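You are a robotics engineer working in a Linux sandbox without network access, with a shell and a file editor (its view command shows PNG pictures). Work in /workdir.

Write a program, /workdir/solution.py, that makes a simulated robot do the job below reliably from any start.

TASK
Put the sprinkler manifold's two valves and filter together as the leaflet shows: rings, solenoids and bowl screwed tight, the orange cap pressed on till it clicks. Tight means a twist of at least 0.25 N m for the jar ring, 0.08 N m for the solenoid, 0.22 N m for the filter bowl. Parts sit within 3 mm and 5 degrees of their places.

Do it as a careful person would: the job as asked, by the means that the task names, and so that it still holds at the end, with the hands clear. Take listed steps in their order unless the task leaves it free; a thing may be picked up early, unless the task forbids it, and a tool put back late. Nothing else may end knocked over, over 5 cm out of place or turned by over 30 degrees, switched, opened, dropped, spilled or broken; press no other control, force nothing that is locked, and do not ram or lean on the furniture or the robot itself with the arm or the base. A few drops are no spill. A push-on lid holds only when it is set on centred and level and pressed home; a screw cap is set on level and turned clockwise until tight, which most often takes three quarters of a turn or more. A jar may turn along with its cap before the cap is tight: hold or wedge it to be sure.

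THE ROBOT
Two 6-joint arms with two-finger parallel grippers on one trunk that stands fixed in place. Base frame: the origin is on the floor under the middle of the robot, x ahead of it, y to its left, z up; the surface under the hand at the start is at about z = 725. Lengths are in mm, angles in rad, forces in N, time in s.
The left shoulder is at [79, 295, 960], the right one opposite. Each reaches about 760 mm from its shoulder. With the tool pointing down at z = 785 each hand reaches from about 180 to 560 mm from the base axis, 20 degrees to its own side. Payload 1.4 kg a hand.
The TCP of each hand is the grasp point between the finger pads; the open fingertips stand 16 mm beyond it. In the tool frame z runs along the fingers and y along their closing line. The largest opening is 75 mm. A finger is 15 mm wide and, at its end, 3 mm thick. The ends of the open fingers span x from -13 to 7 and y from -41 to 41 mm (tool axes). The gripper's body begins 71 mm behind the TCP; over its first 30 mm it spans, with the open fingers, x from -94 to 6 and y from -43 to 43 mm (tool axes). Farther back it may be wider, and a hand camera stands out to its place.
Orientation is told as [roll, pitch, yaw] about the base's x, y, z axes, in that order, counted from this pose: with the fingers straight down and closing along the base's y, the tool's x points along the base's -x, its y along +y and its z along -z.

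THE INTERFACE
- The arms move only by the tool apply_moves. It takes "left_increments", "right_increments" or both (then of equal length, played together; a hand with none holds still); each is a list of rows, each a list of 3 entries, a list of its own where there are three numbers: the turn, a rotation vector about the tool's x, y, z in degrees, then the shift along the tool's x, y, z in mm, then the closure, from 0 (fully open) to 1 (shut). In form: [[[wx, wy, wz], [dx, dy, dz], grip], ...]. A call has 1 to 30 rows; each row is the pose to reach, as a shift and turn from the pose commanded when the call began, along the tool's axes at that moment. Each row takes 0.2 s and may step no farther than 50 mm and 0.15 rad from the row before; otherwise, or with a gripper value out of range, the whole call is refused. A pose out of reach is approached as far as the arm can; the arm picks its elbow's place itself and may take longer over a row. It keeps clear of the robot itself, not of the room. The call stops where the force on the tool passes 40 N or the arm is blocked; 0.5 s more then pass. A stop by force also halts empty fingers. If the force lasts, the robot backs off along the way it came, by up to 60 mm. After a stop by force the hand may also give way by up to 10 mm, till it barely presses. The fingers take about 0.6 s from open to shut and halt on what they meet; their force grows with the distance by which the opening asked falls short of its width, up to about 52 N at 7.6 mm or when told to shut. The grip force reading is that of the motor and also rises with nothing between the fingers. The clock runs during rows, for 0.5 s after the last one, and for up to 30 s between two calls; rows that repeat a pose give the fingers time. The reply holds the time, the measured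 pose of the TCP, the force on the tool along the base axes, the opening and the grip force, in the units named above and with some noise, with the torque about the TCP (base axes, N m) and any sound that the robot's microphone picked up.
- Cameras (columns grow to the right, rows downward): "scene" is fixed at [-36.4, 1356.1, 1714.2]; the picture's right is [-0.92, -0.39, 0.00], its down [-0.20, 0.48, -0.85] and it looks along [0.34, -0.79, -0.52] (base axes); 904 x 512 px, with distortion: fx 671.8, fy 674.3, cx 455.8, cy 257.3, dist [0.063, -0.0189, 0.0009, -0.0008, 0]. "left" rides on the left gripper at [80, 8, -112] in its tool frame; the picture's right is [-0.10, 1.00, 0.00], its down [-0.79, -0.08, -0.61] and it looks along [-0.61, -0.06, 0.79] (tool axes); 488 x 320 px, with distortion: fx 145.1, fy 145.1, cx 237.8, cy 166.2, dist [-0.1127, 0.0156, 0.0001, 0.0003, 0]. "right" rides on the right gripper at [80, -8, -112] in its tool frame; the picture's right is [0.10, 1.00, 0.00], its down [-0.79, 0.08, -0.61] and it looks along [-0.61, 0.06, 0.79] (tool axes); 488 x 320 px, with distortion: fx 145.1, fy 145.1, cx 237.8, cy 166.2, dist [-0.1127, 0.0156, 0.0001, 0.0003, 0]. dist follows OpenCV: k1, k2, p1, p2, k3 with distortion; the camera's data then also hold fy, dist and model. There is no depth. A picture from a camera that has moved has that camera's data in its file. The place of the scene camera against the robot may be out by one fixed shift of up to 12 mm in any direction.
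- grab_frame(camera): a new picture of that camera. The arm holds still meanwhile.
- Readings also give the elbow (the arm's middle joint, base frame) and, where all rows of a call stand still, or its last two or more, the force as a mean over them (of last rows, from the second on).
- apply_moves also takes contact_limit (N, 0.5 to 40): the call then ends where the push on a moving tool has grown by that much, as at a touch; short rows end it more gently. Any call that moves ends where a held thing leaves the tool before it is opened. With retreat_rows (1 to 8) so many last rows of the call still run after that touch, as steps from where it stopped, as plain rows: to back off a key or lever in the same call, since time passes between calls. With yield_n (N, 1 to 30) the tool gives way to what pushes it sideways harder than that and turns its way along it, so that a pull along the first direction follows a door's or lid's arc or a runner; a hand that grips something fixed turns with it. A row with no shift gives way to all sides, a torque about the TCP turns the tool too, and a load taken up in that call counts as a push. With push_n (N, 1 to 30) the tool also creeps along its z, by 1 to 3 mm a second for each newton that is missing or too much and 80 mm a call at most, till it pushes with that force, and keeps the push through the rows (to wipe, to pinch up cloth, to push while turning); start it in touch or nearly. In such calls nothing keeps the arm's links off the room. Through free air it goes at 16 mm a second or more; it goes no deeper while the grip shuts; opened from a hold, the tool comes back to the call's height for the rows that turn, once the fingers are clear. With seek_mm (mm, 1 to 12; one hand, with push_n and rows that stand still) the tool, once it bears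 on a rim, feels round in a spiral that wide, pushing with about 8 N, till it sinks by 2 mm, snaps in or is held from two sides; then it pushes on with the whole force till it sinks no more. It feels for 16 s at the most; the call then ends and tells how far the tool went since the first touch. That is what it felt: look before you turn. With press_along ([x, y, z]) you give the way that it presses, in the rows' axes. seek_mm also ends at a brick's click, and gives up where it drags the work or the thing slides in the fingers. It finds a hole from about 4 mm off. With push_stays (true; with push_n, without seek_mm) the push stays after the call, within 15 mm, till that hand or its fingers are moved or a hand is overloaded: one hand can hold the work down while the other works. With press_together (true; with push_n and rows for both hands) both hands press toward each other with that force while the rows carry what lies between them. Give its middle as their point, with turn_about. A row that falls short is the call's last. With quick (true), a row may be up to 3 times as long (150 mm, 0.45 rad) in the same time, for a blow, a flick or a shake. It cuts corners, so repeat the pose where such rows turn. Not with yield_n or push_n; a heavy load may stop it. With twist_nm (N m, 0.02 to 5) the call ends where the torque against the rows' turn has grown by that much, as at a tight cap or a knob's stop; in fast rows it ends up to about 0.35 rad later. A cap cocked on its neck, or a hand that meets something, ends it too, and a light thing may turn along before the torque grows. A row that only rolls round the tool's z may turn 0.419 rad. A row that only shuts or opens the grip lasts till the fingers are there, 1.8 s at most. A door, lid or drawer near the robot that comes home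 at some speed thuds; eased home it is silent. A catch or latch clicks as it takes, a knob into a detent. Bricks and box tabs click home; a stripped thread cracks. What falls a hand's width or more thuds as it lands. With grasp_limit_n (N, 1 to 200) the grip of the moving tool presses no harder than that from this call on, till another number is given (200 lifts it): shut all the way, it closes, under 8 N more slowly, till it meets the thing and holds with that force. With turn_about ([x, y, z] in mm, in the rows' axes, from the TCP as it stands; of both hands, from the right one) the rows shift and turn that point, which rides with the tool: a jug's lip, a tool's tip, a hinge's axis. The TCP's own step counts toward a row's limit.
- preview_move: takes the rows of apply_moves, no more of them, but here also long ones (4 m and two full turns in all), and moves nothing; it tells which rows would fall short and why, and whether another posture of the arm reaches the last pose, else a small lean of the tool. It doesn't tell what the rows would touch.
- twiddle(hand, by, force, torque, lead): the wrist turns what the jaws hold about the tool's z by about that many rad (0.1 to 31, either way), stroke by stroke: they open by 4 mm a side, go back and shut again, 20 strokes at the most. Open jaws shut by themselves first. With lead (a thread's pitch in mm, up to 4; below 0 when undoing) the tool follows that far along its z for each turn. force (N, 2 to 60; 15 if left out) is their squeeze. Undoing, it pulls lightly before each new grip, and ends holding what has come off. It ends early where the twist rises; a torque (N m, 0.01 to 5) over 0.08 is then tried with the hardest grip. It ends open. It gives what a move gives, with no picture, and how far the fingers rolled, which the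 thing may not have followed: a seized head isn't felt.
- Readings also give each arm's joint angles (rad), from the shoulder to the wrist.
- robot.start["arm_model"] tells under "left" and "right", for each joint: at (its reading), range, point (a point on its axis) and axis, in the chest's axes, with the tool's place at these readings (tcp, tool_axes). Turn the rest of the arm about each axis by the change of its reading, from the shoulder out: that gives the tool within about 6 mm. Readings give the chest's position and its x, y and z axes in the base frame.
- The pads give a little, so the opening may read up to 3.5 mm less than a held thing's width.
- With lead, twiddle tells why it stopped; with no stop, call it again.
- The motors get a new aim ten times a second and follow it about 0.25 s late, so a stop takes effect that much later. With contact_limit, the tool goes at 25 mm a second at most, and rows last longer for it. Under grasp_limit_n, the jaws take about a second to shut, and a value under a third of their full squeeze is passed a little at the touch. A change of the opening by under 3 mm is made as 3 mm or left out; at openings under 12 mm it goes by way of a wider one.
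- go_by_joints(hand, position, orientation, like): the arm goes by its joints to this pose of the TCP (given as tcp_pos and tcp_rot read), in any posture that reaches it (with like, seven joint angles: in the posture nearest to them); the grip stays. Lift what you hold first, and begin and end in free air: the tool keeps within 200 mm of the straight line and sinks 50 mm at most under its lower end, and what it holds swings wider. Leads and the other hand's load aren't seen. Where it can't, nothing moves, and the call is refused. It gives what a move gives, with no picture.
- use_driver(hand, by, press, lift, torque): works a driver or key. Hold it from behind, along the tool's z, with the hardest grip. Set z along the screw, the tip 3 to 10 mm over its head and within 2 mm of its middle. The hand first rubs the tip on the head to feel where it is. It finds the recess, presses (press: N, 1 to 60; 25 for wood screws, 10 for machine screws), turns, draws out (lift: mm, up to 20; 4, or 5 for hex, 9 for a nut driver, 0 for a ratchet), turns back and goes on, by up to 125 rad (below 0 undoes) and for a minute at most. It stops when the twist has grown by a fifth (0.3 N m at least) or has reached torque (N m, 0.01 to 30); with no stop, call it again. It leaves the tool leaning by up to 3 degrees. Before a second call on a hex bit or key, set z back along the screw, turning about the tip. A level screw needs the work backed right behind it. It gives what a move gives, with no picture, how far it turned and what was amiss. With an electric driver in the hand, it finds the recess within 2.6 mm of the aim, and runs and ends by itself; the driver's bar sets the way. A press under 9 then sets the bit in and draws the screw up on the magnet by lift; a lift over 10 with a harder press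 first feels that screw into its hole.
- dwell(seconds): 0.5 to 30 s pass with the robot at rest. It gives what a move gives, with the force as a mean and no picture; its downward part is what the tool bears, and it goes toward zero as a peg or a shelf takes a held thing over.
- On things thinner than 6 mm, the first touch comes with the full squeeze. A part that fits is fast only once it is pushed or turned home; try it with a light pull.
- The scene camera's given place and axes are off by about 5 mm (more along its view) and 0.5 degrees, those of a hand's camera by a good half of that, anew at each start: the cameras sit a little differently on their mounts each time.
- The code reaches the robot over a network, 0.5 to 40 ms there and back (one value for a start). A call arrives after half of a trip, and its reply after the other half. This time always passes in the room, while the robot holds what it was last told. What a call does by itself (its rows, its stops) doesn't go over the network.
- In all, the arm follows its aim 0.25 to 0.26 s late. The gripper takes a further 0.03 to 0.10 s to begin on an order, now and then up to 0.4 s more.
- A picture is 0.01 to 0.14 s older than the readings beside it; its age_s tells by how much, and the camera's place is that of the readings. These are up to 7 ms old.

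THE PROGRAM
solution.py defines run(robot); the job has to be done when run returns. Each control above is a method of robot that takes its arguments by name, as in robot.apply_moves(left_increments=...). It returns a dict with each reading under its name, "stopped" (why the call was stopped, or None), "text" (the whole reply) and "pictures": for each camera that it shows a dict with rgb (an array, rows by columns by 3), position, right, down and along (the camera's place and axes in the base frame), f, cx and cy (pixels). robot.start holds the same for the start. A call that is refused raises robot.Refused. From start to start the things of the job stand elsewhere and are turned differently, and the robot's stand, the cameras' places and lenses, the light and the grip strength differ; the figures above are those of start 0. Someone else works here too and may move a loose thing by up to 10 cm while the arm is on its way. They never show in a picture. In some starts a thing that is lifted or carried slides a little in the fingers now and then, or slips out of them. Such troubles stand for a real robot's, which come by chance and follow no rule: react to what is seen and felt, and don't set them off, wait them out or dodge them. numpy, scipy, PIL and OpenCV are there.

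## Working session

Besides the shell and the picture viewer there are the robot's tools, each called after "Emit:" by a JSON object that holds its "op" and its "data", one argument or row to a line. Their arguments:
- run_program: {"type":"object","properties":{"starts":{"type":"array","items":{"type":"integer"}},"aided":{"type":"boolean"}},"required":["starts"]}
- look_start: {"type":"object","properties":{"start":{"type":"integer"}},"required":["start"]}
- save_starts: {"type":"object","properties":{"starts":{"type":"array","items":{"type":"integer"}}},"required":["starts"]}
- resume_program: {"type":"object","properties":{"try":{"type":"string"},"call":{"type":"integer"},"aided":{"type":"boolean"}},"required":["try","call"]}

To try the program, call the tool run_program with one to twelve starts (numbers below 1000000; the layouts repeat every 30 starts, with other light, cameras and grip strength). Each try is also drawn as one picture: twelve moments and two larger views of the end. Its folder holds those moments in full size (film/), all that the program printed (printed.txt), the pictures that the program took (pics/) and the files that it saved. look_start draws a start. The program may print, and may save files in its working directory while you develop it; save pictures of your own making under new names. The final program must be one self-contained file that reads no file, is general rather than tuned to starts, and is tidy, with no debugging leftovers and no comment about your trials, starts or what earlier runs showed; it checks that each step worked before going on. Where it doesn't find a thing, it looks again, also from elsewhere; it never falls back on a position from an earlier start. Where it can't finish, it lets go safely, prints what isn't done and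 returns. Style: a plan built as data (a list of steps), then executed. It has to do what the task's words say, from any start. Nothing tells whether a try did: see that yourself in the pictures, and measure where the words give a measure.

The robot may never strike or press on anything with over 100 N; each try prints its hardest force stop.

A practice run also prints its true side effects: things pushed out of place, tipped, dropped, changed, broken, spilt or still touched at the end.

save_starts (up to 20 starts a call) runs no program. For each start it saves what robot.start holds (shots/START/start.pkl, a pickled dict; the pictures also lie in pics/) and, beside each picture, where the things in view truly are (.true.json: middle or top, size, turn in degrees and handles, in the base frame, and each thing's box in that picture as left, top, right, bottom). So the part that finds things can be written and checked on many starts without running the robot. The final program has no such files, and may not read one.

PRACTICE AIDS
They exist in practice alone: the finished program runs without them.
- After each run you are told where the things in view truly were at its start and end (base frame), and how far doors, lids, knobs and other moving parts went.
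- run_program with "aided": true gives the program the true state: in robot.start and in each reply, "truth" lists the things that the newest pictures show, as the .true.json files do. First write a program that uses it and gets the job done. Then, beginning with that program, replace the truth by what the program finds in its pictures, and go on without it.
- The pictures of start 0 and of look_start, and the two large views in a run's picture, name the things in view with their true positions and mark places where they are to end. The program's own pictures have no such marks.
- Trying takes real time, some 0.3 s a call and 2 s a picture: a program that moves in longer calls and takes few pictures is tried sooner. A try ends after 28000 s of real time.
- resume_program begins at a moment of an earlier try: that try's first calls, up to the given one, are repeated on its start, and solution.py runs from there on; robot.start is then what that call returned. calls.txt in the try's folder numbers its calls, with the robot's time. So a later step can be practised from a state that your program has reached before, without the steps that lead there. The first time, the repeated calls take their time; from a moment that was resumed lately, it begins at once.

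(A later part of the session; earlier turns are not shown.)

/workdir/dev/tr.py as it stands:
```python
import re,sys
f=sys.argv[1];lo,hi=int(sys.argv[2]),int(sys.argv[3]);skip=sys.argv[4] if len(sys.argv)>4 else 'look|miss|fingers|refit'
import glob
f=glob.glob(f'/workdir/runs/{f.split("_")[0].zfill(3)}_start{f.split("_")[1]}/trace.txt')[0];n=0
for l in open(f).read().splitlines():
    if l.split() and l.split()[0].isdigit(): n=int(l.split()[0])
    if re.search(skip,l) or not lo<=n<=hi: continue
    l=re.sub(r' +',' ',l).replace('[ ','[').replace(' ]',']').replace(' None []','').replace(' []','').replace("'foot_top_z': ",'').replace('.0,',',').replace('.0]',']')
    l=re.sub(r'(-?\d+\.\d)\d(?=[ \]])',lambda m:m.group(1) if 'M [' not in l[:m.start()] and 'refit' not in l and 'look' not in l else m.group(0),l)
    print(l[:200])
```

Emit:
{"op": "run_program", "data": {
  "starts": [0,1,2,3,4,6,9,10,15,24,27,29],
  "aided": true
}}

```text
start 0: the program ran to its end; ended at 172 s after 111 calls; force stops 0; side effects: none; picture: runs/016_start0/film.png
truly, at the start (base frame, mm): diaphragm middle [408.0, 271.0, 738.0], turned -171.0 degrees; spring middle [407.0, 39.0, 734.0], turned 52.0 degrees; bonnet middle [580.0, 330.0, 760.0], turned -90.0 degrees; plunger middle [406.0, 100.0, 740.0], turned -96.0 degrees; diaphragm middle [473.0, 296.0, 750.0], turned -147.0 degrees; spring middle [432.0, 1.0, 734.0], turned 141.0 degrees; bonnet middle [580.0, 254.0, 760.0], turned -90.0 degrees; plunger middle [545.0, -107.0, 752.0], turned -152.0 degrees; gasket middle [582.0, -162.0, 747.0], turned -90.0 degrees; filter screen middle [552.0, -231.0, 772.0], turned 149.0 degrees; jar ring middle [701.0, 350.0, 746.0], turned 174.0 degrees; solenoid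 middle [413.0, 179.0, 738.0], turned -179.0 degrees; jar ring middle [678.0, 246.0, 746.0], turned -90.0 degrees; solenoid middle [390.0, -174.0, 738.0], turned -83.0 degrees; filter bowl middle [721.0, -233.0, 756.0], turned -18.0 degrees; flush cap middle [464.0, -208.0, 744.0], turned 41.0 degrees
truly, at the end (base frame, mm): diaphragm middle [408.0, 271.0, 738.0], turned -171.0 degrees; spring middle [407.0, 39.0, 734.0], turned 52.0 degrees; bonnet middle [580.0, 330.0, 760.0], turned -90.0 degrees; plunger middle [406.0, 100.0, 740.0], turned -96.0 degrees; diaphragm middle [473.0, 296.0, 750.0], turned -147.0 degrees; spring middle [432.0, 1.0, 734.0], turned 141.0 degrees; bonnet middle [580.0, 254.0, 760.0], turned -90.0 degrees; plunger middle [545.0, -107.0, 752.0], turned -151.0 degrees; gasket middle [631.0, 133.0, 789.0], turned -51.0 degrees; filter screen middle [552.0, -231.0, 772.0], turned 149.0 degrees; jar ring middle [701.0, 350.0, 746.0], turned 174.0 degrees; solenoid middle [413.0, 179.0, 738.0], turned -179.0 degrees; jar ring middle [678.0, 246.0, 746.0], turned -90.0 degrees; solenoid middle [390.0, -174.0, 738.0], turned -83.0 degrees; filter bowl middle [720.0, -238.0, 756.0], turned -103.0 degrees; flush cap middle [464.0, -208.0, 744.0], turned 41.0 degrees

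start 1: the program ran to its end; ended at 134 s after 86 calls; force stops 0; side effects: none; picture: runs/016_start1/film.png
truly, at the start (base frame, mm): diaphragm middle [510.0, 177.0, 750.0], turned -90.0 degrees; spring middle [518.0, -202.0, 746.0], turned -132.0 degrees; bonnet middle [398.0, 66.0, 748.0], turned -178.0 degrees; plunger middle [427.0, -62.0, 740.0], turned -23.0 degrees; diaphragm middle [425.0, 180.0, 738.0], turned 83.0 degrees; spring middle [470.0, 17.0, 746.0], turned -84.0 degrees; bonnet middle [603.0, 103.0, 760.0], turned -19.0 degrees; plunger middle [415.0, -101.0, 740.0], turned 35.0 degrees; gasket middle [582.0, -312.0, 747.0], turned -90.0 degrees; filter screen middle [563.0, -370.0, 772.0], turned 2.0 degrees; jar ring middle [711.0, 214.0, 744.0], turned 170.0 degrees; solenoid middle [419.0, -152.0, 738.0], turned 147.0 degrees; jar ring middle [678.0, 96.0, 746.0], turned -90.0 degrees; solenoid middle [406.0, -347.0, 738.0], turned -166.0 degrees; filter bowl middle [688.0, -369.0, 759.0], turned -79.0 degrees; flush cap middle [471.0, -349.0, 744.0], turned -135.0 degrees
truly, at the end (base frame, mm): diaphragm middle [510.0, 177.0, 750.0], turned -90.0 degrees; bonnet middle [398.0, 66.0, 748.0], turned -178.0 degrees; plunger middle [427.0, -62.0, 740.0], turned -23.0 degrees; diaphragm middle [425.0, 180.0, 738.0], turned 83.0 degrees; spring middle [470.0, 17.0, 746.0], turned -84.0 degrees; bonnet middle [603.0, 103.0, 760.0], turned -19.0 degrees; plunger middle [415.0, -101.0, 740.0], turned 35.0 degrees; gasket middle [631.0, -16.0, 789.0], turned -17.0 degrees; filter screen middle [563.0, -370.0, 772.0], turned 2.0 degrees; jar ring middle [711.0, 215.0, 744.0], turned 170.0 degrees; solenoid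 middle [419.0, -152.0, 738.0], turned 147.0 degrees; jar ring middle [678.0, 96.0, 746.0], turned -90.0 degrees; solenoid middle [406.0, -347.0, 738.0], turned -166.0 degrees; flush cap middle [471.0, -349.0, 744.0], turned -135.0 degrees; sprinkler manifold middle [635.0, -100.0, 762.0], turned -90.0 degrees; manifold board middle [590.0, -100.0, 738.0], turned -90.0 degrees

start 2: the program ran to its end; ended at 131 s after 86 calls; force stops 0; side effects: none; picture: runs/016_start2/film.png
truly, at the start (base frame, mm): diaphragm middle [372.0, 44.0, 738.0], turned -166.0 degrees; spring middle [362.0, -118.0, 734.0], turned 92.0 degrees; bonnet middle [368.0, 177.0, 748.0], turned -8.0 degrees; plunger middle [421.0, -161.0, 752.0], turned -12.0 degrees; diaphragm middle [432.0, 121.0, 750.0], turned -100.0 degrees; spring middle [461.0, -180.0, 746.0], turned -103.0 degrees; bonnet middle [530.0, 104.0, 760.0], turned -90.0 degrees; plunger middle [385.0, -62.0, 740.0], turned -122.0 degrees; gasket middle [532.0, -312.0, 747.0], turned -90.0 degrees; filter screen middle [673.0, -405.0, 772.0], turned 24.0 degrees; jar ring middle [679.0, 179.0, 746.0], turned 146.0 degrees; solenoid middle [406.0, -118.0, 750.0], turned 59.0 degrees; jar ring middle [628.0, 96.0, 746.0], turned -90.0 degrees; solenoid middle [338.0, -292.0, 738.0], turned -154.0 degrees; filter bowl middle [628.0, -340.0, 782.0], turned -90.0 degrees; flush cap middle [387.0, -227.0, 732.0], turned -118.0 degrees
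truly, at the end (base frame, mm): diaphragm middle [372.0, 44.0, 738.0], turned -166.0 degrees; spring middle [362.0, -118.0, 734.0], turned 92.0 degrees; bonnet middle [368.0, 177.0, 748.0], turned -8.0 degrees; plunger middle [421.0, -161.0, 752.0], turned -12.0 degrees; diaphragm middle [432.0, 121.0, 750.0], turned -100.0 degrees; spring middle [461.0, -180.0, 746.0], turned -103.0 degrees; bonnet middle [530.0, 104.0, 760.0], turned -90.0 degrees; plunger middle [385.0, -62.0, 740.0], turned -122.0 degrees; gasket middle [578.0, -13.0, 790.0], turned -124.0 degrees; jar ring middle [679.0, 179.0, 746.0], turned 146.0 degrees; solenoid middle [408.0, -119.0, 750.0], turned -24.0 degrees; jar ring middle [628.0, 96.0, 746.0], turned -90.0 degrees; solenoid middle [338.0, -292.0, 738.0], turned -154.0 degrees; filter bowl middle [628.0, -340.0, 782.0], turned -90.0 degrees; flush cap middle [387.0, -227.0, 732.0], turned -118.0 degrees; sprinkler manifold middle [585.0, -100.0, 762.0], turned -90.0 degrees

start 3: the program ran to its end; ended at 223 s after 135 calls; force stops 0; side effects: none; picture: runs/016_start3/film.png
truly, at the start (base frame, mm): diaphragm middle [379.0, 219.0, 738.0], turned -36.0 degrees; spring middle [494.0, -141.0, 746.0], turned -97.0 degrees; bonnet middle [353.0, 134.0, 748.0], turned -159.0 degrees; plunger middle [348.0, -140.0, 740.0], turned 28.0 degrees; diaphragm middle [453.0, 223.0, 750.0], turned -179.0 degrees; spring middle [390.0, 43.0, 732.0], turned -90.0 degrees; bonnet middle [560.0, 154.0, 760.0], turned -94.0 degrees; plunger middle [366.0, -40.0, 740.0], turned 114.0 degrees; gasket middle [532.0, -262.0, 747.0], turned -90.0 degrees; filter screen middle [563.0, -320.0, 772.0], turned -150.0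 degrees; jar ring middle [628.0, 232.0, 746.0], turned -90.0 degrees; solenoid middle [421.0, -125.0, 750.0], turned -163.0 degrees; jar ring middle [628.0, 146.0, 746.0], turned -90.0 degrees; solenoid middle [458.0, -300.0, 750.0], turned 0.0 degrees; filter bowl middle [654.0, -354.0, 759.0], turned -103.0 degrees; flush cap middle [367.0, -200.0, 732.0], turned -35.0 degrees
truly, at the end (base frame, mm): diaphragm middle [379.0, 219.0, 738.0], turned -36.0 degrees; spring middle [494.0, -141.0, 746.0], turned -97.0 degrees; bonnet middle [353.0, 134.0, 748.0], turned -159.0 degrees; plunger middle [348.0, -140.0, 740.0], turned 28.0 degrees; diaphragm middle [453.0, 223.0, 750.0], turned -179.0 degrees; spring middle [390.0, 43.0, 732.0], turned -90.0 degrees; bonnet middle [560.0, 154.0, 760.0], turned -94.0 degrees; plunger middle [366.0, -40.0, 740.0], turned 114.0 degrees; gasket middle [580.0, 41.0, 786.0], turned -154.0 degrees; filter screen middle [563.0, -320.0, 772.0], turned -150.0 degrees; jar ring middle [628.0, 232.0, 746.0], turned -90.0 degrees; solenoid middle [421.0, -127.0, 750.0], turned -79.0 degrees; jar ring middle [628.0, 146.0, 746.0], turned -90.0 degrees; solenoid middle [443.0, -230.0, 750.0], turned 73.0 degrees; filter bowl middle [649.0, -354.0, 758.0], turned -170.0 degrees; flush cap middle [367.0, -200.0, 732.0], turned -35.0 degrees

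start 4: the program ran to its end; ended at 120 s after 81 calls; force stops 0; side effects: none; picture: runs/016_start4/film.png
truly, at the start (base frame, mm): diaphragm middle [386.0, 131.0, 740.0], turned 83.0 degrees; spring middle [381.0, -140.0, 734.0], turned -122.0 degrees; bonnet middle [368.0, 200.0, 748.0], turned 1.0 degrees; plunger middle [492.0, -221.0, 752.0], turned 2.0 degrees; diaphragm middle [547.0, 199.0, 750.0], turned 124.0 degrees; spring middle [381.0, -16.0, 734.0], turned 101.0 degrees; bonnet middle [554.0, 123.0, 760.0], turned 125.0 degrees; plunger middle [367.0, -74.0, 740.0], turned -9.0 degrees; gasket middle [532.0, -312.0, 747.0], turned -90.0 degrees; filter screen middle [490.0, -381.0, 772.0], turned -171.0 degrees; jar ring middle [628.0, 182.0, 746.0], turned -90.0 degrees; solenoid middle [379.0, -162.0, 741.0], turned 114.0 degrees; jar ring middle [628.0, 96.0, 746.0], turned -90.0 degrees; solenoid middle [379.0, -242.0, 738.0], turned 167.0 degrees; filter bowl middle [647.0, -400.0, 759.0], turned -107.0 degrees; flush cap middle [347.0, -312.0, 732.0], turned 110.0 degrees
truly, at the end (base frame, mm): diaphragm middle [386.0, 131.0, 740.0], turned 83.0 degrees; spring middle [381.0, -140.0, 734.0], turned -122.0 degrees; bonnet middle [368.0, 200.0, 748.0], turned 1.0 degrees; plunger middle [492.0, -221.0, 752.0], turned 2.0 degrees; diaphragm middle [547.0, 199.0, 750.0], turned 124.0 degrees; spring middle [381.0, -16.0, 734.0], turned 101.0 degrees; bonnet middle [554.0, 123.0, 760.0], turned 125.0 degrees; plunger middle [367.0, -74.0, 740.0], turned -9.0 degrees; gasket middle [578.0, -12.0, 789.0], turned -103.0 degrees; filter screen middle [490.0, -381.0, 772.0], turned -171.0 degrees; jar ring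 middle [628.0, 182.0, 746.0], turned -90.0 degrees; solenoid middle [379.0, -163.0, 741.0], turned 114.0 degrees; jar ring middle [628.0, 96.0, 746.0], turned -90.0 degrees; solenoid middle [379.0, -242.0, 738.0], turned 167.0 degrees; filter bowl middle [642.0, -400.0, 758.0], turned -174.0 degrees; flush cap middle [347.0, -312.0, 732.0], turned 110.0 degrees

start 6: the program ran to its end; ended at 126 s after 84 calls; force stops 0; side effects: none; picture: runs/016_start6/film.png
truly, at the start (base frame, mm): diaphragm middle [458.0, 347.0, 750.0], turned -40.0 degrees; spring middle [353.0, 8.0, 734.0], turned 115.0 degrees; bonnet middle [548.0, 316.0, 760.0], turned 116.0 degrees; plunger middle [380.0, 189.0, 740.0], turned 84.0 degrees; diaphragm middle [377.0, 279.0, 738.0], turned -60.0 degrees; spring middle [391.0, 27.0, 734.0], turned 15.0 degrees; bonnet middle [530.0, 254.0, 760.0], turned -90.0 degrees; plunger middle [372.0, 111.0, 740.0], turned -156.0 degrees; gasket middle [532.0, -162.0, 747.0], turned -90.0 degrees; filter screen middle [544.0, -271.0, 772.0], turned -144.0 degrees; jar ring middle [652.0, 350.0, 746.0], turned -120.0 degrees; solenoid middle [411.0, -38.0, 750.0], turned -122.0 degrees; jar ring middle [628.0, 246.0, 746.0], turned -90.0 degrees; solenoid middle [432.0, -268.0, 750.0], turned 125.0 degrees; filter bowl middle [601.0, -180.0, 759.0], turned 151.0 degrees; flush cap middle [409.0, -188.0, 744.0], turned -168.0 degrees
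truly, at the end (base frame, mm): diaphragm middle [458.0, 347.0, 750.0], turned -41.0 degrees; spring middle [353.0, 8.0, 734.0], turned 115.0 degrees; bonnet middle [548.0, 316.0, 760.0], turned 115.0 degrees; plunger middle [380.0, 189.0, 740.0], turned 84.0 degrees; diaphragm middle [377.0, 279.0, 738.0], turned -60.0 degrees; spring middle [391.0, 27.0, 734.0], turned 15.0 degrees; bonnet middle [530.0, 254.0, 760.0], turned -90.0 degrees; plunger middle [372.0, 111.0, 740.0], turned -156.0 degrees; gasket middle [586.0, 138.0, 785.0], turned -93.0 degrees; filter screen middle [544.0, -271.0, 772.0], turned -144.0 degrees; jar ring middle [652.0, 350.0, 746.0], turned -120.0 degrees; solenoid middle [412.0, -40.0, 750.0], turned -56.0 degrees; jar ring middle [628.0, 246.0, 746.0], turned -90.0 degrees; solenoid middle [434.0, -266.0, 750.0], turned 43.0 degrees; filter bowl middle [610.0, -167.0, 759.0], turned 70.0 degrees; flush cap middle [409.0, -188.0, 744.0], turned -168.0 degrees

start 9: the program ran to its end; ended at 161 s after 106 calls; force stops 0; side effects: none; picture: runs/016_start9/film.png
truly, at the start (base frame, mm): diaphragm middle [346.0, 251.0, 738.0], turned 164.0 degrees; spring middle [410.0, 169.0, 746.0], turned 20.0 degrees; bonnet middle [360.0, 334.0, 748.0], turned 18.0 degrees; plunger middle [465.0, -33.0, 752.0], turned 145.0 degrees; diaphragm middle [431.0, 334.0, 750.0], turned 65.0 degrees; spring middle [376.0, 131.0, 734.0], turned -125.0 degrees; bonnet middle [530.0, 254.0, 760.0], turned -90.0 degrees; plunger middle [350.0, 169.0, 740.0], turned -141.0 degrees; gasket middle [532.0, -162.0, 747.0], turned -90.0 degrees; filter screen middle [522.0, -262.0, 772.0], turned -144.0 degrees; jar ring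 middle [609.0, 332.0, 746.0], turned -3.0 degrees; solenoid middle [342.0, 30.0, 738.0], turned 41.0 degrees; jar ring middle [628.0, 246.0, 746.0], turned -90.0 degrees; solenoid middle [417.0, -63.0, 750.0], turned 13.0 degrees; filter bowl middle [599.0, -230.0, 759.0], turned 9.0 degrees; flush cap middle [428.0, -237.0, 744.0], turned -85.0 degrees
truly, at the end (base frame, mm): diaphragm middle [346.0, 251.0, 738.0], turned 164.0 degrees; spring middle [410.0, 169.0, 746.0], turned 20.0 degrees; bonnet middle [360.0, 334.0, 748.0], turned 18.0 degrees; plunger middle [465.0, -33.0, 752.0], turned 145.0 degrees; diaphragm middle [431.0, 334.0, 750.0], turned 65.0 degrees; spring middle [376.0, 131.0, 734.0], turned -125.0 degrees; bonnet middle [530.0, 254.0, 760.0], turned -90.0 degrees; plunger middle [350.0, 169.0, 740.0], turned -141.0 degrees; gasket middle [583.0, 137.0, 789.0], turned -55.0 degrees; filter screen middle [523.0, -262.0, 772.0], turned -144.0 degrees; jar ring middle [609.0, 332.0, 746.0], turned -3.0 degrees; solenoid middle [342.0, 30.0, 738.0], turned 41.0 degrees; jar ring middle [628.0, 246.0, 746.0], turned -90.0 degrees; solenoid middle [418.0, -63.0, 750.0], turned 13.0 degrees; filter bowl middle [600.0, -230.0, 759.0], turned 10.0 degrees; flush cap middle [429.0, -237.0, 744.0], turned -85.0 degrees

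start 10: the program ran to its end; ended at 163 s after 100 calls; force stops 0; side effects: none; picture: runs/016_start10/film.png
truly, at the start (base frame, mm): diaphragm middle [424.0, 273.0, 750.0], turned 176.0 degrees; spring middle [369.0, 129.0, 734.0], turned -114.0 degrees; bonnet middle [377.0, 198.0, 748.0], turned 81.0 degrees; plunger middle [408.0, -24.0, 752.0], turned -172.0 degrees; diaphragm middle [466.0, 213.0, 750.0], turned -98.0 degrees; spring middle [385.0, 81.0, 734.0], turned 38.0 degrees; bonnet middle [556.0, 205.0, 760.0], turned 81.0 degrees; plunger middle [508.0, -153.0, 752.0], turned 103.0 degrees; gasket middle [532.0, -212.0, 747.0], turned -90.0 degrees; filter screen middle [668.0, -304.0, 772.0], turned -65.0 degrees; jar ring middle [628.0, 282.0, 746.0], turned -90.0 degrees; solenoid middle [369.0, -26.0, 738.0], turned 123.0 degrees; jar ring middle [628.0, 196.0, 746.0], turned -90.0 degrees; solenoid middle [359.0, -257.0, 738.0], turned 160.0 degrees; filter bowl middle [582.0, -288.0, 759.0], turned 160.0 degrees; flush cap middle [369.0, -314.0, 732.0], turned 10.0 degrees
truly, at the end (base frame, mm): diaphragm middle [424.0, 273.0, 750.0], turned 176.0 degrees; spring middle [369.0, 129.0, 734.0], turned -114.0 degrees; bonnet middle [377.0, 198.0, 748.0], turned 81.0 degrees; plunger middle [408.0, -24.0, 752.0], turned -172.0 degrees; diaphragm middle [466.0, 213.0, 750.0], turned -98.0 degrees; spring middle [385.0, 81.0, 734.0], turned 38.0 degrees; bonnet middle [556.0, 205.0, 760.0], turned 81.0 degrees; plunger middle [508.0, -153.0, 752.0], turned 103.0 degrees; gasket middle [532.0, -212.0, 747.0], turned -89.0 degrees; filter screen middle [668.0, -304.0, 772.0], turned -65.0 degrees; jar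 ring middle [628.0, 282.0, 746.0], turned -90.0 degrees; solenoid middle [369.0, -26.0, 738.0], turned 123.0 degrees; jar ring middle [628.0, 196.0, 746.0], turned -90.0 degrees; solenoid middle [359.0, -257.0, 738.0], turned 160.0 degrees; filter bowl middle [583.0, -286.0, 759.0], turned 108.0 degrees; flush cap middle [369.0, -314.0, 732.0], turned 10.0 degrees

start 15: the program ran to its end; ended at 208 s after 130 calls; force stops 0; side effects: none; picture: runs/016_start15/film.png
truly, at the start (base frame, mm): diaphragm middle [440.0, 230.0, 750.0], turned -90.0 degrees; spring middle [344.0, 53.0, 734.0], turned 156.0 degrees; bonnet middle [377.0, 215.0, 748.0], turned 19.0 degrees; plunger middle [379.0, -48.0, 740.0], turned -42.0 degrees; diaphragm middle [343.0, 131.0, 738.0], turned -115.0 degrees; spring middle [389.0, -85.0, 734.0], turned -145.0 degrees; bonnet middle [530.0, 154.0, 760.0], turned -90.0 degrees; plunger middle [442.0, -109.0, 752.0], turned -134.0 degrees; gasket middle [532.0, -262.0, 747.0], turned -90.0 degrees; filter screen middle [618.0, -347.0, 772.0], turned -161.0 degrees; jar ring middle [647.0, 261.0, 746.0], turned -121.0 degrees; solenoid middle [405.0, 49.0, 750.0], turned 135.0 degrees; jar ring middle [628.0, 146.0, 746.0], turned -90.0 degrees; solenoid middle [349.0, -156.0, 738.0], turned -43.0 degrees; filter bowl middle [628.0, -290.0, 782.0], turned -90.0 degrees; flush cap middle [381.0, -269.0, 732.0], turned 108.0 degrees
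truly, at the end (base frame, mm): diaphragm middle [440.0, 230.0, 750.0], turned -90.0 degrees; spring middle [344.0, 53.0, 734.0], turned 156.0 degrees; bonnet middle [377.0, 215.0, 748.0], turned 19.0 degrees; plunger middle [379.0, -48.0, 740.0], turned -42.0 degrees; diaphragm middle [343.0, 131.0, 738.0], turned -115.0 degrees; spring middle [389.0, -85.0, 734.0], turned -145.0 degrees; bonnet middle [530.0, 154.0, 760.0], turned -90.0 degrees; plunger middle [442.0, -109.0, 752.0], turned -134.0 degrees; gasket middle [581.0, 34.0, 789.0], turned 6.0 degrees; filter screen middle [618.0, -347.0, 772.0], turned -161.0 degrees; jar ring middle [647.0, 261.0, 746.0], turned -121.0 degrees; solenoid middle [405.0, 51.0, 750.0], turned 82.0 degrees; jar ring middle [628.0, 146.0, 746.0], turned -90.0 degrees; solenoid middle [349.0, -156.0, 738.0], turned -43.0 degrees; filter bowl middle [628.0, -290.0, 782.0], turned -90.0 degrees; flush cap middle [381.0, -269.0, 732.0], turned 108.0 degrees

start 24: the program ran to its end; ended at 118 s after 79 calls; force stops 0; side effects: none; picture: runs/016_start24/film.png
truly, at the start (base frame, mm): diaphragm middle [497.0, 256.0, 750.0], turned -139.0 degrees; spring middle [418.0, 74.0, 734.0], turned -20.0 degrees; bonnet middle [580.0, 330.0, 760.0], turned -90.0 degrees; plunger middle [471.0, 169.0, 752.0], turned -119.0 degrees; diaphragm middle [411.0, 298.0, 738.0], turned 136.0 degrees; spring middle [407.0, -35.0, 734.0], turned -67.0 degrees; bonnet middle [567.0, 264.0, 760.0], turned 112.0 degrees; plunger middle [555.0, -91.0, 752.0], turned 27.0 degrees; gasket middle [582.0, -162.0, 747.0], turned -90.0 degrees; filter screen middle [532.0, -216.0, 772.0], turned -73.0 degrees; jar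 ring middle [678.0, 332.0, 746.0], turned -90.0 degrees; solenoid middle [398.0, 177.0, 738.0], turned -106.0 degrees; jar ring middle [678.0, 246.0, 746.0], turned -90.0 degrees; solenoid middle [453.0, -181.0, 750.0], turned 59.0 degrees; filter bowl middle [693.0, -254.0, 759.0], turned -47.0 degrees; flush cap middle [509.0, -122.0, 744.0], turned 69.0 degrees
truly, at the end (base frame, mm): diaphragm middle [497.0, 256.0, 750.0], turned -139.0 degrees; spring middle [418.0, 74.0, 734.0], turned -20.0 degrees; bonnet middle [580.0, 330.0, 760.0], turned -90.0 degrees; plunger middle [471.0, 169.0, 752.0], turned -119.0 degrees; diaphragm middle [411.0, 298.0, 738.0], turned 136.0 degrees; spring middle [407.0, -35.0, 734.0], turned -67.0 degrees; bonnet middle [567.0, 264.0, 760.0], turned 112.0 degrees; plunger middle [555.0, -91.0, 752.0], turned 28.0 degrees; gasket middle [629.0, 135.0, 788.0], turned -73.0 degrees; filter screen middle [532.0, -216.0, 772.0], turned -73.0 degrees; jar ring middle [678.0, 332.0, 746.0], turned -90.0 degrees; solenoid middle [398.0, 177.0, 738.0], turned -106.0 degrees; jar ring middle [678.0, 246.0, 746.0], turned -90.0 degrees; solenoid middle [455.0, -182.0, 750.0], turned -17.0 degrees; filter bowl middle [766.0, -210.0, 748.0], turned -162.0 degrees; flush cap middle [509.0, -122.0, 744.0], turned 69.0 degrees

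start 27: the program ran to its end; ended at 126 s after 85 calls; force stops 0; side effects: none; picture: runs/016_start27/film.png
truly, at the start (base frame, mm): diaphragm middle [377.0, 249.0, 738.0], turned 5.0 degrees; spring middle [342.0, 87.0, 734.0], turned 35.0 degrees; bonnet middle [464.0, 262.0, 760.0], turned 73.0 degrees; plunger middle [418.0, 55.0, 752.0], turned -26.0 degrees; diaphragm middle [386.0, 192.0, 740.0], turned 179.0 degrees; spring middle [499.0, -78.0, 746.0], turned 46.0 degrees; bonnet middle [530.0, 204.0, 760.0], turned -90.0 degrees; plunger middle [373.0, 53.0, 740.0], turned 27.0 degrees; gasket middle [532.0, -212.0, 747.0], turned -90.0 degrees; filter screen middle [504.0, -304.0, 772.0], turned -60.0 degrees; jar ring middle [628.0, 282.0, 746.0], turned -90.0 degrees; solenoid middle [381.0, 123.0, 743.0], turned 124.0 degrees; jar ring middle [628.0, 196.0, 746.0], turned -90.0 degrees; solenoid middle [361.0, -130.0, 738.0], turned -148.0 degrees; filter bowl middle [660.0, -290.0, 759.0], turned -10.0 degrees; flush cap middle [414.0, -242.0, 744.0], turned 90.0 degrees
truly, at the end (base frame, mm): diaphragm middle [377.0, 249.0, 738.0], turned 5.0 degrees; spring middle [342.0, 87.0, 734.0], turned 35.0 degrees; bonnet middle [464.0, 262.0, 760.0], turned 73.0 degrees; plunger middle [418.0, 55.0, 752.0], turned -26.0 degrees; diaphragm middle [386.0, 192.0, 740.0], turned 179.0 degrees; spring middle [499.0, -78.0, 746.0], turned 46.0 degrees; bonnet middle [530.0, 204.0, 760.0], turned -90.0 degrees; plunger middle [373.0, 53.0, 740.0], turned 27.0 degrees; gasket middle [578.0, 90.0, 786.0], turned -90.0 degrees; filter screen middle [504.0, -304.0, 772.0], turned -60.0 degrees; jar ring middle [628.0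, 282.0, 746.0], turned -90.0 degrees; solenoid middle [381.0, 123.0, 743.0], turned 125.0 degrees; jar ring middle [628.0, 196.0, 746.0], turned -90.0 degrees; solenoid middle [361.0, -130.0, 738.0], turned -148.0 degrees; filter bowl middle [660.0, -290.0, 759.0], turned -10.0 degrees; flush cap middle [414.0, -242.0, 744.0], turned 90.0 degrees

start 29: the program ran to its end; ended at 132 s after 86 calls; force stops 0; side effects: none; picture: runs/016_start29/film.png
truly, at the start (base frame, mm): diaphragm middle [439.0, 206.0, 750.0], turned 101.0 degrees; spring middle [482.0, -95.0, 746.0], turned -16.0 degrees; bonnet middle [518.0, 271.0, 760.0], turned -126.0 degrees; plunger middle [345.0, 47.0, 740.0], turned -69.0 degrees; diaphragm middle [377.0, 237.0, 738.0], turned 2.0 degrees; spring middle [388.0, 115.0, 734.0], turned -114.0 degrees; bonnet middle [530.0, 204.0, 760.0], turned -90.0 degrees; plunger middle [403.0, 35.0, 752.0], turned 62.0 degrees; gasket middle [532.0, -212.0, 747.0], turned -90.0 degrees; filter screen middle [477.0, -291.0, 772.0], turned -73.0 degrees; jar ring middle [598.0, 312.0, 746.0], turned 73.0 degrees; solenoid middle [358.0, -86.0, 738.0], turned -138.0 degrees; jar ring middle [628.0, 196.0, 746.0], turned -90.0 degrees; solenoid middle [371.0, -238.0, 738.0], turned -173.0 degrees; filter bowl middle [615.0, -237.0, 759.0], turned -45.0 degrees; flush cap middle [352.0, -276.0, 732.0], turned -10.0 degrees
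truly, at the end (base frame, mm): diaphragm middle [439.0, 206.0, 750.0], turned 101.0 degrees; spring middle [482.0, -95.0, 746.0], turned -16.0 degrees; bonnet middle [518.0, 271.0, 760.0], turned -126.0 degrees; plunger middle [345.0, 47.0, 740.0], turned -69.0 degrees; diaphragm middle [377.0, 237.0, 738.0], turned 2.0 degrees; spring middle [388.0, 115.0, 734.0], turned -114.0 degrees; bonnet middle [530.0, 204.0, 760.0], turned -90.0 degrees; plunger middle [403.0, 35.0, 752.0], turned 62.0 degrees; gasket middle [579.0, 88.0, 788.0], turned -94.0 degrees; filter screen middle [477.0, -291.0, 772.0], turned -73.0 degrees; jar ring middle [598.0, 312.0, 746.0], turned 73.0 degrees; solenoid middle [358.0, -86.0, 738.0], turned -138.0 degrees; jar ring middle [628.0, 196.0, 746.0], turned -90.0 degrees; solenoid middle [371.0, -238.0, 738.0], turned -173.0 degrees; filter bowl middle [616.0, -236.0, 759.0], turned 6.0 degrees; flush cap middle [352.0, -276.0, 732.0], turned -10.0 degrees
```

```bash
cd /workdir; for s in 0 1 2 3 4 6 9 10 15 24 27 29; do echo "== $s"; python dev/tr.py 16_$s 0 2000 'look|miss|fingers |refit|guide|hold|board|over|wall|RESULT|hover' | sed -E 's/stopped (right|left) stopped in //; s/\(.* hand\): the held thing left the tool.*/LEFT/; s/TRUTH gasket//; s/ yaw.*//; s/^[0-9]+ //; s/plan gasket \[\(.(r|l)[a-z]*., (-?[0-9]+).*/PLAN \1\2/; s/worked ([0-9.]+) ([0-9.]+) tip ([-0-9.]+) \(\[[^,]*,[^,]*, ([0-9]+)\], ([0-9]+).*/\1:\4t\5/; s/lag.*//; s/(pinched|lifted) ([0-9.]+) ([0-9.]+) tip ([-0-9.]+) \(\[[^,]*,[^,]*, ([0-9]+)\], ([0-9]+).*/\1 \2 \3N tip\4 \5t\6/; s/row [0-9]+ //' | tr '\n' '|' | cut -c1-800; echo; done
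```

```text
== 0
PLAN r15|pinched 49.3 7.9N tip0.9 747t0|49.3:747t0|49.3:748t0|49.3:748t2|49.3:750t5|48.6:751t5|48.6:749t5|47.9:749t5|LEFT|lifted 41.3 0.0N tip18.2 747t0| [582, -162, 747] tilt 0|PLAN r15|pinched 49.7 5.2N tip0.6 747t0|49.7:748t0|49.7:750t0|49.3:750t2|47.2:750t10|47.9:749t14|48.3:754t15|48.6:750t15|LEFT|lifted 41.6 0.0N tip23.2 748t21| [574, -168, 748] tilt 21|PLAN l55|shut 3.8 4.6 21.8| [574, -165, 765] tilt 20| [628, 137, 797] tilt 4|entry [-0.3 -2.4 55.7 -0.9 -4.9] |hooked [2.0 0.3 50.8 -1.4 -4.7] |hooked seen [1.5 -3.3 52.5 -1.3 -4.2] | [630, 133, 790] tilt 4| [631, 133, 789] tilt 7| [631, 133, 789] tilt 7|

== 1
PLAN r10|pinched 49.3 6.4N tip0.6 747t1|49.3:747t0|49.0:747t1|45.8:751t7|48.3:749t9|48.3:751t9|48.6:752t7|48.6:750t10|LEFT|lifted 42.7 0.1N tip25.3 748t20| [579, -316, 748] tilt 20|PLAN r40|shut 2.8 4.6 20.7| [579, -316, 767] tilt 20| [630, -13, 799] tilt 5|entry [2.2 -1.0 57.0 3.1 -3.6] |hooked [0.5 1.5 49.3 3.0 -3.8] |hooked seen [0.7 -1.4 51.6 2.3 -2.6] | [631, -16, 789] tilt 3| [631, -16, 789] tilt 3| [631, -16, 789] tilt 3|

== 2
PLAN r0|pinched 49.3 8.5N tip0.7 747t0|49.3:747t0|49.3:747t0|49.3:748t0|49.3:749t0|49.3:750t4|49.3:750t4|49.0:751t5|LEFT|lifted 41.6 0.1N tip18.9 748t21| [528, -309, 748] tilt 21|PLAN r30|shut 2.9 4.6 15.3| [530, -309, 768] tilt 19| [578, -15, 793] tilt 5|entry [-0.7 2.5 56.1 -1.5 4.6] |hooked [-1.0 -0.9 49.5 -1.5 4.6] |hooked seen [-2.5 1.4 51.6 -1.7 2.7] | [577, -12, 790] tilt 2| [578, -13, 790] tilt 3| [578, -13, 790] tilt 3|

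== 3
PLAN r0|pinched 48.9 4.5N tip1.1 747t0|48.9:747t0|48.9:748t0|48.9:748t0|48.9:750t0|48.4:748t0|48.6:749t0|48.6:749t0|LEFT|lifted 41.2 0.1N tip22.7 747t0| [532, -262, 747] tilt 0|PLAN r0|pinched 48.9 5.8N tip0.8 747t1|48.9:747t1|48.9:748t1|48.9:748t1|48.9:749t1|48.6:749t1|48.7:750t1|48.6:749t4|LEFT|lifted 43.4 0.1N tip21.5 749t8| [530, -262, 749] tilt 8|PLAN r0|pinched 48.9 7.3N tip1.6 749t7|48.9:750t7|48.9:749t7|48.9:751t7|48.4:752t7|48.7:751t7|47.5:752t7|48.0:751t6|LEFT|lifted 41.3 0.1N tip20.4 748t11| [530, -261, 748] tilt 11|PLAN r35|shut 3.6 4.6 11.9| [529, -263, 765] tilt 10| [580, 35, 793] tilt 5|entry [-1.4 2.2 56.6 -1.6 4.6] |hooked [0.8 0.8 49.7 -2.0 4.3] |hooked seen [-1.4 3.5 52.5 -1.3 1.8] | [578, 40, 790] tilt 0| [580, 41, 786] tilt 24| [580, 41, 786] tilt 24|

== 4
PLAN r30|pinched 48.7 8.8N tip1.0 747t0|48.7:749t0|48.7:749t0|47.9:750t4|48.3:750t4|47.5:751t5|48.3:750t5|LEFT|42.7:750t8|lifted 42.7 0.1N tip24.6 748t17| [531, -308, 748] tilt 17|PLAN r30|shut 3.0 4.6 23.6| [532, -308, 766] tilt 20| [580, -15, 792] tilt 5|entry [-1.1 2.6 55.9 -1.5 4.5] |hooked [-0.3 -0.3 50.8 -1.5 4.4] |hooked seen [-2.2 2.3 52.3 -1.1 3.5] | [578, -11, 790] tilt 4| [578, -12, 789] tilt 4| [578, -12, 789] tilt 4|

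== 6
PLAN r30|pinched 49.2 5.5N tip-0.1 747t1|48.8:750t0|48.8:750t1|48.4:750t3|47.6:750t7|LEFT|41.2:751t2|42.4:748t21|LEFT|41.2:748t21|lifted 41.2 0.0N tip19.8 748t21| [536, -158, 748] tilt 21|PLAN l45|shut 3.6 4.6 16.7| [537, -156, 767] tilt 19| [580, 136, 797] tilt 4|entry [0.5 2.4 55.8 1.4 4.5] |hooked [4.5 -1.3 52.7 0.7 4.7] |hooked seen [5.5 1.2 53.3 0.1 4.5] | [585, 137, 791] tilt 3| [586, 138, 785] tilt 29| [586, 138, 785] tilt 29|

== 9
PLAN r30|pinched 49.0 10.5N tip0.3 747t0|49.0:747t0|49.0:747t0|49.0:748t0|48.6:750t1|48.3:751t6|48.3:752t6|47.9:752t6|LEFT|lifted 40.7 0.0N tip20.2 749t7| [532, -160, 749] tilt 7|PLAN r30|pinched 49.4 6.3N tip1.8 750t6|49.4:751t6|49.4:751t6|49.4:751t6|49.0:752t6|48.6:750t7|49.0:750t6|49.0:751t6|LEFT|lifted 41.8 0.2N tip21.0 748t21| [529, -166, 748] tilt 21|PLAN r50|shut 3.0 4.6 24.6| [530, -166, 769] tilt 21| [582, 136, 798] tilt 5|entry [1.7 -1.5 55.4 3.7 -3.3] |hooked [-0.5 1.5 50.0 3.4 -3.4] |hooked seen [2.4 0.2 53.1 2.9 -2.6] | [583, 136, 790] tilt 4| [583, 137, 789] tilt 4| [583, 137, 789] tilt 4|

== 10
PLAN r30|pinched 49.0 7.3N tip1.5 747t1|49.0:747t1|49.0:747t1|49.0:750t1|48.5:750t1|48.6:750t1|48.5:750t2|LEFT|48.1:751t4|LEFT|lifted 40.7 0.2N tip20.7 749t8| [533, -210, 749] tilt 8|PLAN r30|pinched 49.2 10.2N tip1.2 749t6|49.2:749t6|49.2:751t6|49.2:752t6|49.2:751t6|49.6:751t5|49.2:751t5|49.6:751t5|LEFT|lifted 41.2 0.0N tip20.8 747t0| [533, -212, 747] tilt 0|PLAN r30|pinched 49.6 7.6N tip-0.4 747t0|49.6:748t0|49.6:748t0|49.0:750t0|49.2:750t2|49.2:750t2|49.4:750t2|LEFT|41.8:752t0|lifted 41.6 0.1N tip21.1 747t0| [532, -212, 747] tilt 0|Traceback (most recent call last):| File "solution.py", line 10, in run| do(R,b,S.PLAN[12])| ~~^^^^^^^^^^^^^^^^| File "/workdir/dev/exp.py", line 46, in do| leg=step.plan_leg(b,part);arm=leg.arm|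 File "/workdir/src/j_fitting.py", line 29, in plan_leg| return 

== 15
PLAN r0|pinched 49.0 14.9N tip0.8 747t0|49.0:747t1|49.0:748t2|49.0:749t5|49.0:750t9|49.0:750t8|49.0:750t8|49.0:750t7|LEFT|lifted 43.5 0.1N tip21.3 747t0| [531, -262, 747] tilt 0|PLAN r0|pinched 49.3 14.6N tip0.6 747t0|49.0:747t0|49.0:747t0|49.0:749t6|49.0:750t3|LEFT|41.0:752t0|41.0:752t0|41.0:752t0|lifted 41.0 0.1N tip21.4 750t8| [531, -263, 749] tilt 7|PLAN r0|pinched 49.0 14.3N tip1.9 749t6|49.0:748t6|49.0:751t7|48.3:750t6|48.3:750t7|48.3:750t7|48.3:750t9|48.3:750t9|LEFT|lifted 42.6 0.1N tip23.1 748t21| [527, -264, 748] tilt 21|PLAN r35|shut 2.9 4.6 17.7| [528, -263, 767] tilt 20| [580, 37, 797] tilt 5|entry [1.3 -2.4 55.5 3.3 -3.9] |hooked [-0.2 0.5 49.9 3.3 -3.8] |hooked seen [1.2 -2.0 50.8 3.4 -3.1] | [581, 34, 789] tilt 5| [581, 34, 789] tilt 5| [581, 34, 789] tilt 5|

== 24
PLAN r15|pinched 48.7 14.6N tip-0.4 748t0|44.1:754t8|48.4:753t16|48.4:752t13|47.3:753t11|48.1:749t8|48.1:751t7|LEFT|40.3:748t21|lifted 37.4 0.0N tip20.1 748t21| [589, -163, 748] tilt 21|PLAN r55|shut 2.9 4.6 17.7| [589, -164, 765] tilt 22| [628, 135, 797] tilt 6|a move is out of reach| [631, 136, 801] tilt 5| [629, 135, 788] tilt 4| [629, 135, 788] tilt 4|

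== 27
PLAN r15|pinched 49.0 6.8N tip0.7 748t2|49.0:748t1|49.0:748t1|49.0:750t1|48.3:747t0|48.6:747t0|48.6:748t0|48.6:750t1|LEFT|lifted 38.4 0.1N tip21.8 748t17| [531, -208, 748] tilt 17|PLAN r45|shut 3.4 4.6 18.2| [532, -207, 766] tilt 16| [579, 86, 795] tilt 5|entry [-1.0 1.9 56.1 -2.5 4.3] |hooked [0.0 -0.0 50.5 -2.3 3.9] |hooked seen [-2.2 3.9 51.6 -1.4 3.4] | [578, 90, 789] tilt 3| [578, 90, 786] tilt 28| [578, 90, 786] tilt 28|

== 29
PLAN r15|pinched 49.1 13.8N tip0.4 747t0|49.1:747t0|49.1:748t0|49.1:748t0|49.1:749t0|48.3:751t3|47.5:751t6|48.3:752t6|LEFT|lifted 42.0 0.0N tip18.7 748t21| [527, -210, 748] tilt 21|PLAN r40|shut 2.9 4.6 12.5| [527, -210, 767] tilt 20| [580, 87, 797] tilt 5|entry [-1.2 1.7 56.5 -2.4 4.3] |hooked [1. -0.2 50.3 -2.5 4.2] |hooked seen [-0.6 2.4 50.5 -2.3 4.1] | [579, 88, 788] tilt 5| [579, 88, 788] tilt 6| [579, 88, 788] tilt 6|
```

```bash
cd /workdir; python - <<'E'
import cv2,numpy as np
a=[cv2.imread(f'runs/016_start{s}/marks0.jpg') for s in (4,29)]
print([x.shape for x in a]);cv2.imwrite('tmp/a.png',np.vstack(a))
E
python dev/tr.py 16_4 60 90 'look|fingers |board' | cut -c1-150
```

```text
[(600, 1600, 3), (600, 1600, 3)]
60 miss [-0.1 -0.0 0.1 0.6 -0.1 -0.8]
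61 shut 3.0 4.6 23.6
62 TRUTH gasket [532, -308, 766] tilt 20 yaw -98.0 est-true [-0.8 -0.2 -18.4]
66 guide [-0.5 -0.2 -0.6] 0.45
66 guide [-0.1 0.4 -0.9] 0.33
66 refit gasket 2 [-1.06 1.6 -0.37 0.31 0.07 -0.46] 0.22
66 refit gasket 2 [-3.57 8.75 -0.87 1.13 0.26 0.31] 0.39
66 refit gasket 2 [-8.39 21.47 -2.09 -0.6 -0.4 0.27] 0.39
66 refit gasket 2 [1.23 -3.96 0.36 2.83 0.87 -0.1] 0.39
66 hold [0.2 0.3 0.3 0.3] True
67 miss [-0.1 -0.4 0.5 0.8 -0.3 1.6]
67 hover [-0.7 0.3 55.3 -1.2 4.6] lag [1.1 -0.5 1.9] Fz -2.3
67 TRUTH gasket [580, -15, 792] tilt 5 yaw -104.0 est-true [0.6 1.5 9.0]
68 miss [-0.0 -0.5 0.0 1.8 0.3 1.5]
70 guide [-0.5 -0.2 -1.2] 0.32
70 guide [-0.4 0.3 -0.9] 0.27
70 refit gasket 2 [0.07 -0.2 -0.11 0.31 0.34 0.47] 0.39
70 refit gasket 2 [0.04 -0.49 0.03 0.47 0.39 0.47] 0.39
70 refit gasket 2 [-4.65 12.35 -1.06 -1.13 -0.28 -0.09] 0.39
70 refit gasket 2 [4.72 -13.25 1.09 2.11 0.99 0.61] 0.39
70 hold [0.3 0.3 0.3 0.3] False
71 miss [-0.1 -0.2 -0.0 0.3 -0.3 -0.2]
71 entry [-1.1 2.6 55.9 -1.5 4.5] lag [0.2 -0.1 1.5] Fz -1.8
72 hooked [-0.3 -0.3 50.8 -1.5 4.4] lag [1.0 -1.2 -0.7] Fz 1.8
74 guide [-0.6 -0.3 -1.5] 0.42
74 guide [-0.3 0.7 -1.6] 0.27
74 refit gasket 2 [0.83 0.24 0.03 -0.18 0.29 1.27] 0.37
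74 refit gasket 2 [0.59 -0.02 0.03 -0.42 0.14 1.47] 0.37
74 refit gasket 2 [-4.16 12.69 -0.99 -1.98 -0.51 0.9] 0.37
74 refit gasket 2 [5.34 -12.71 1.03 1.24 0.78 1.6] 0.37
74 hold [0.3 0.3 0.3 0.3] False
74 hooked seen [-2.2 2.3 52.3 -1.1 3.5] lag [1.0 -1.2 -0.7] Fz 1.8
74 TRUTH gasket [578, -11, 790] tilt 4 yaw -103.0 est-true [-0.1 -0.9 1.2]
78 TRUTH gasket [578, -12, 789] tilt 4 yaw -103.0 est-true [-0.1 0.5 2.2]
80 refit gasket 2 [-2.47 -1.51 0.01 -1.72 2.26 0.15] 0.42
80 TRUTH gasket [578, -12, 789] tilt 4 yaw -103.0 est-true [0.3 0.1 0.0]
80 RESULT gasket [-1.6 2.1 50.1] [-1.5 2.4]
81 wall 186 robot 177 cpu 9
```

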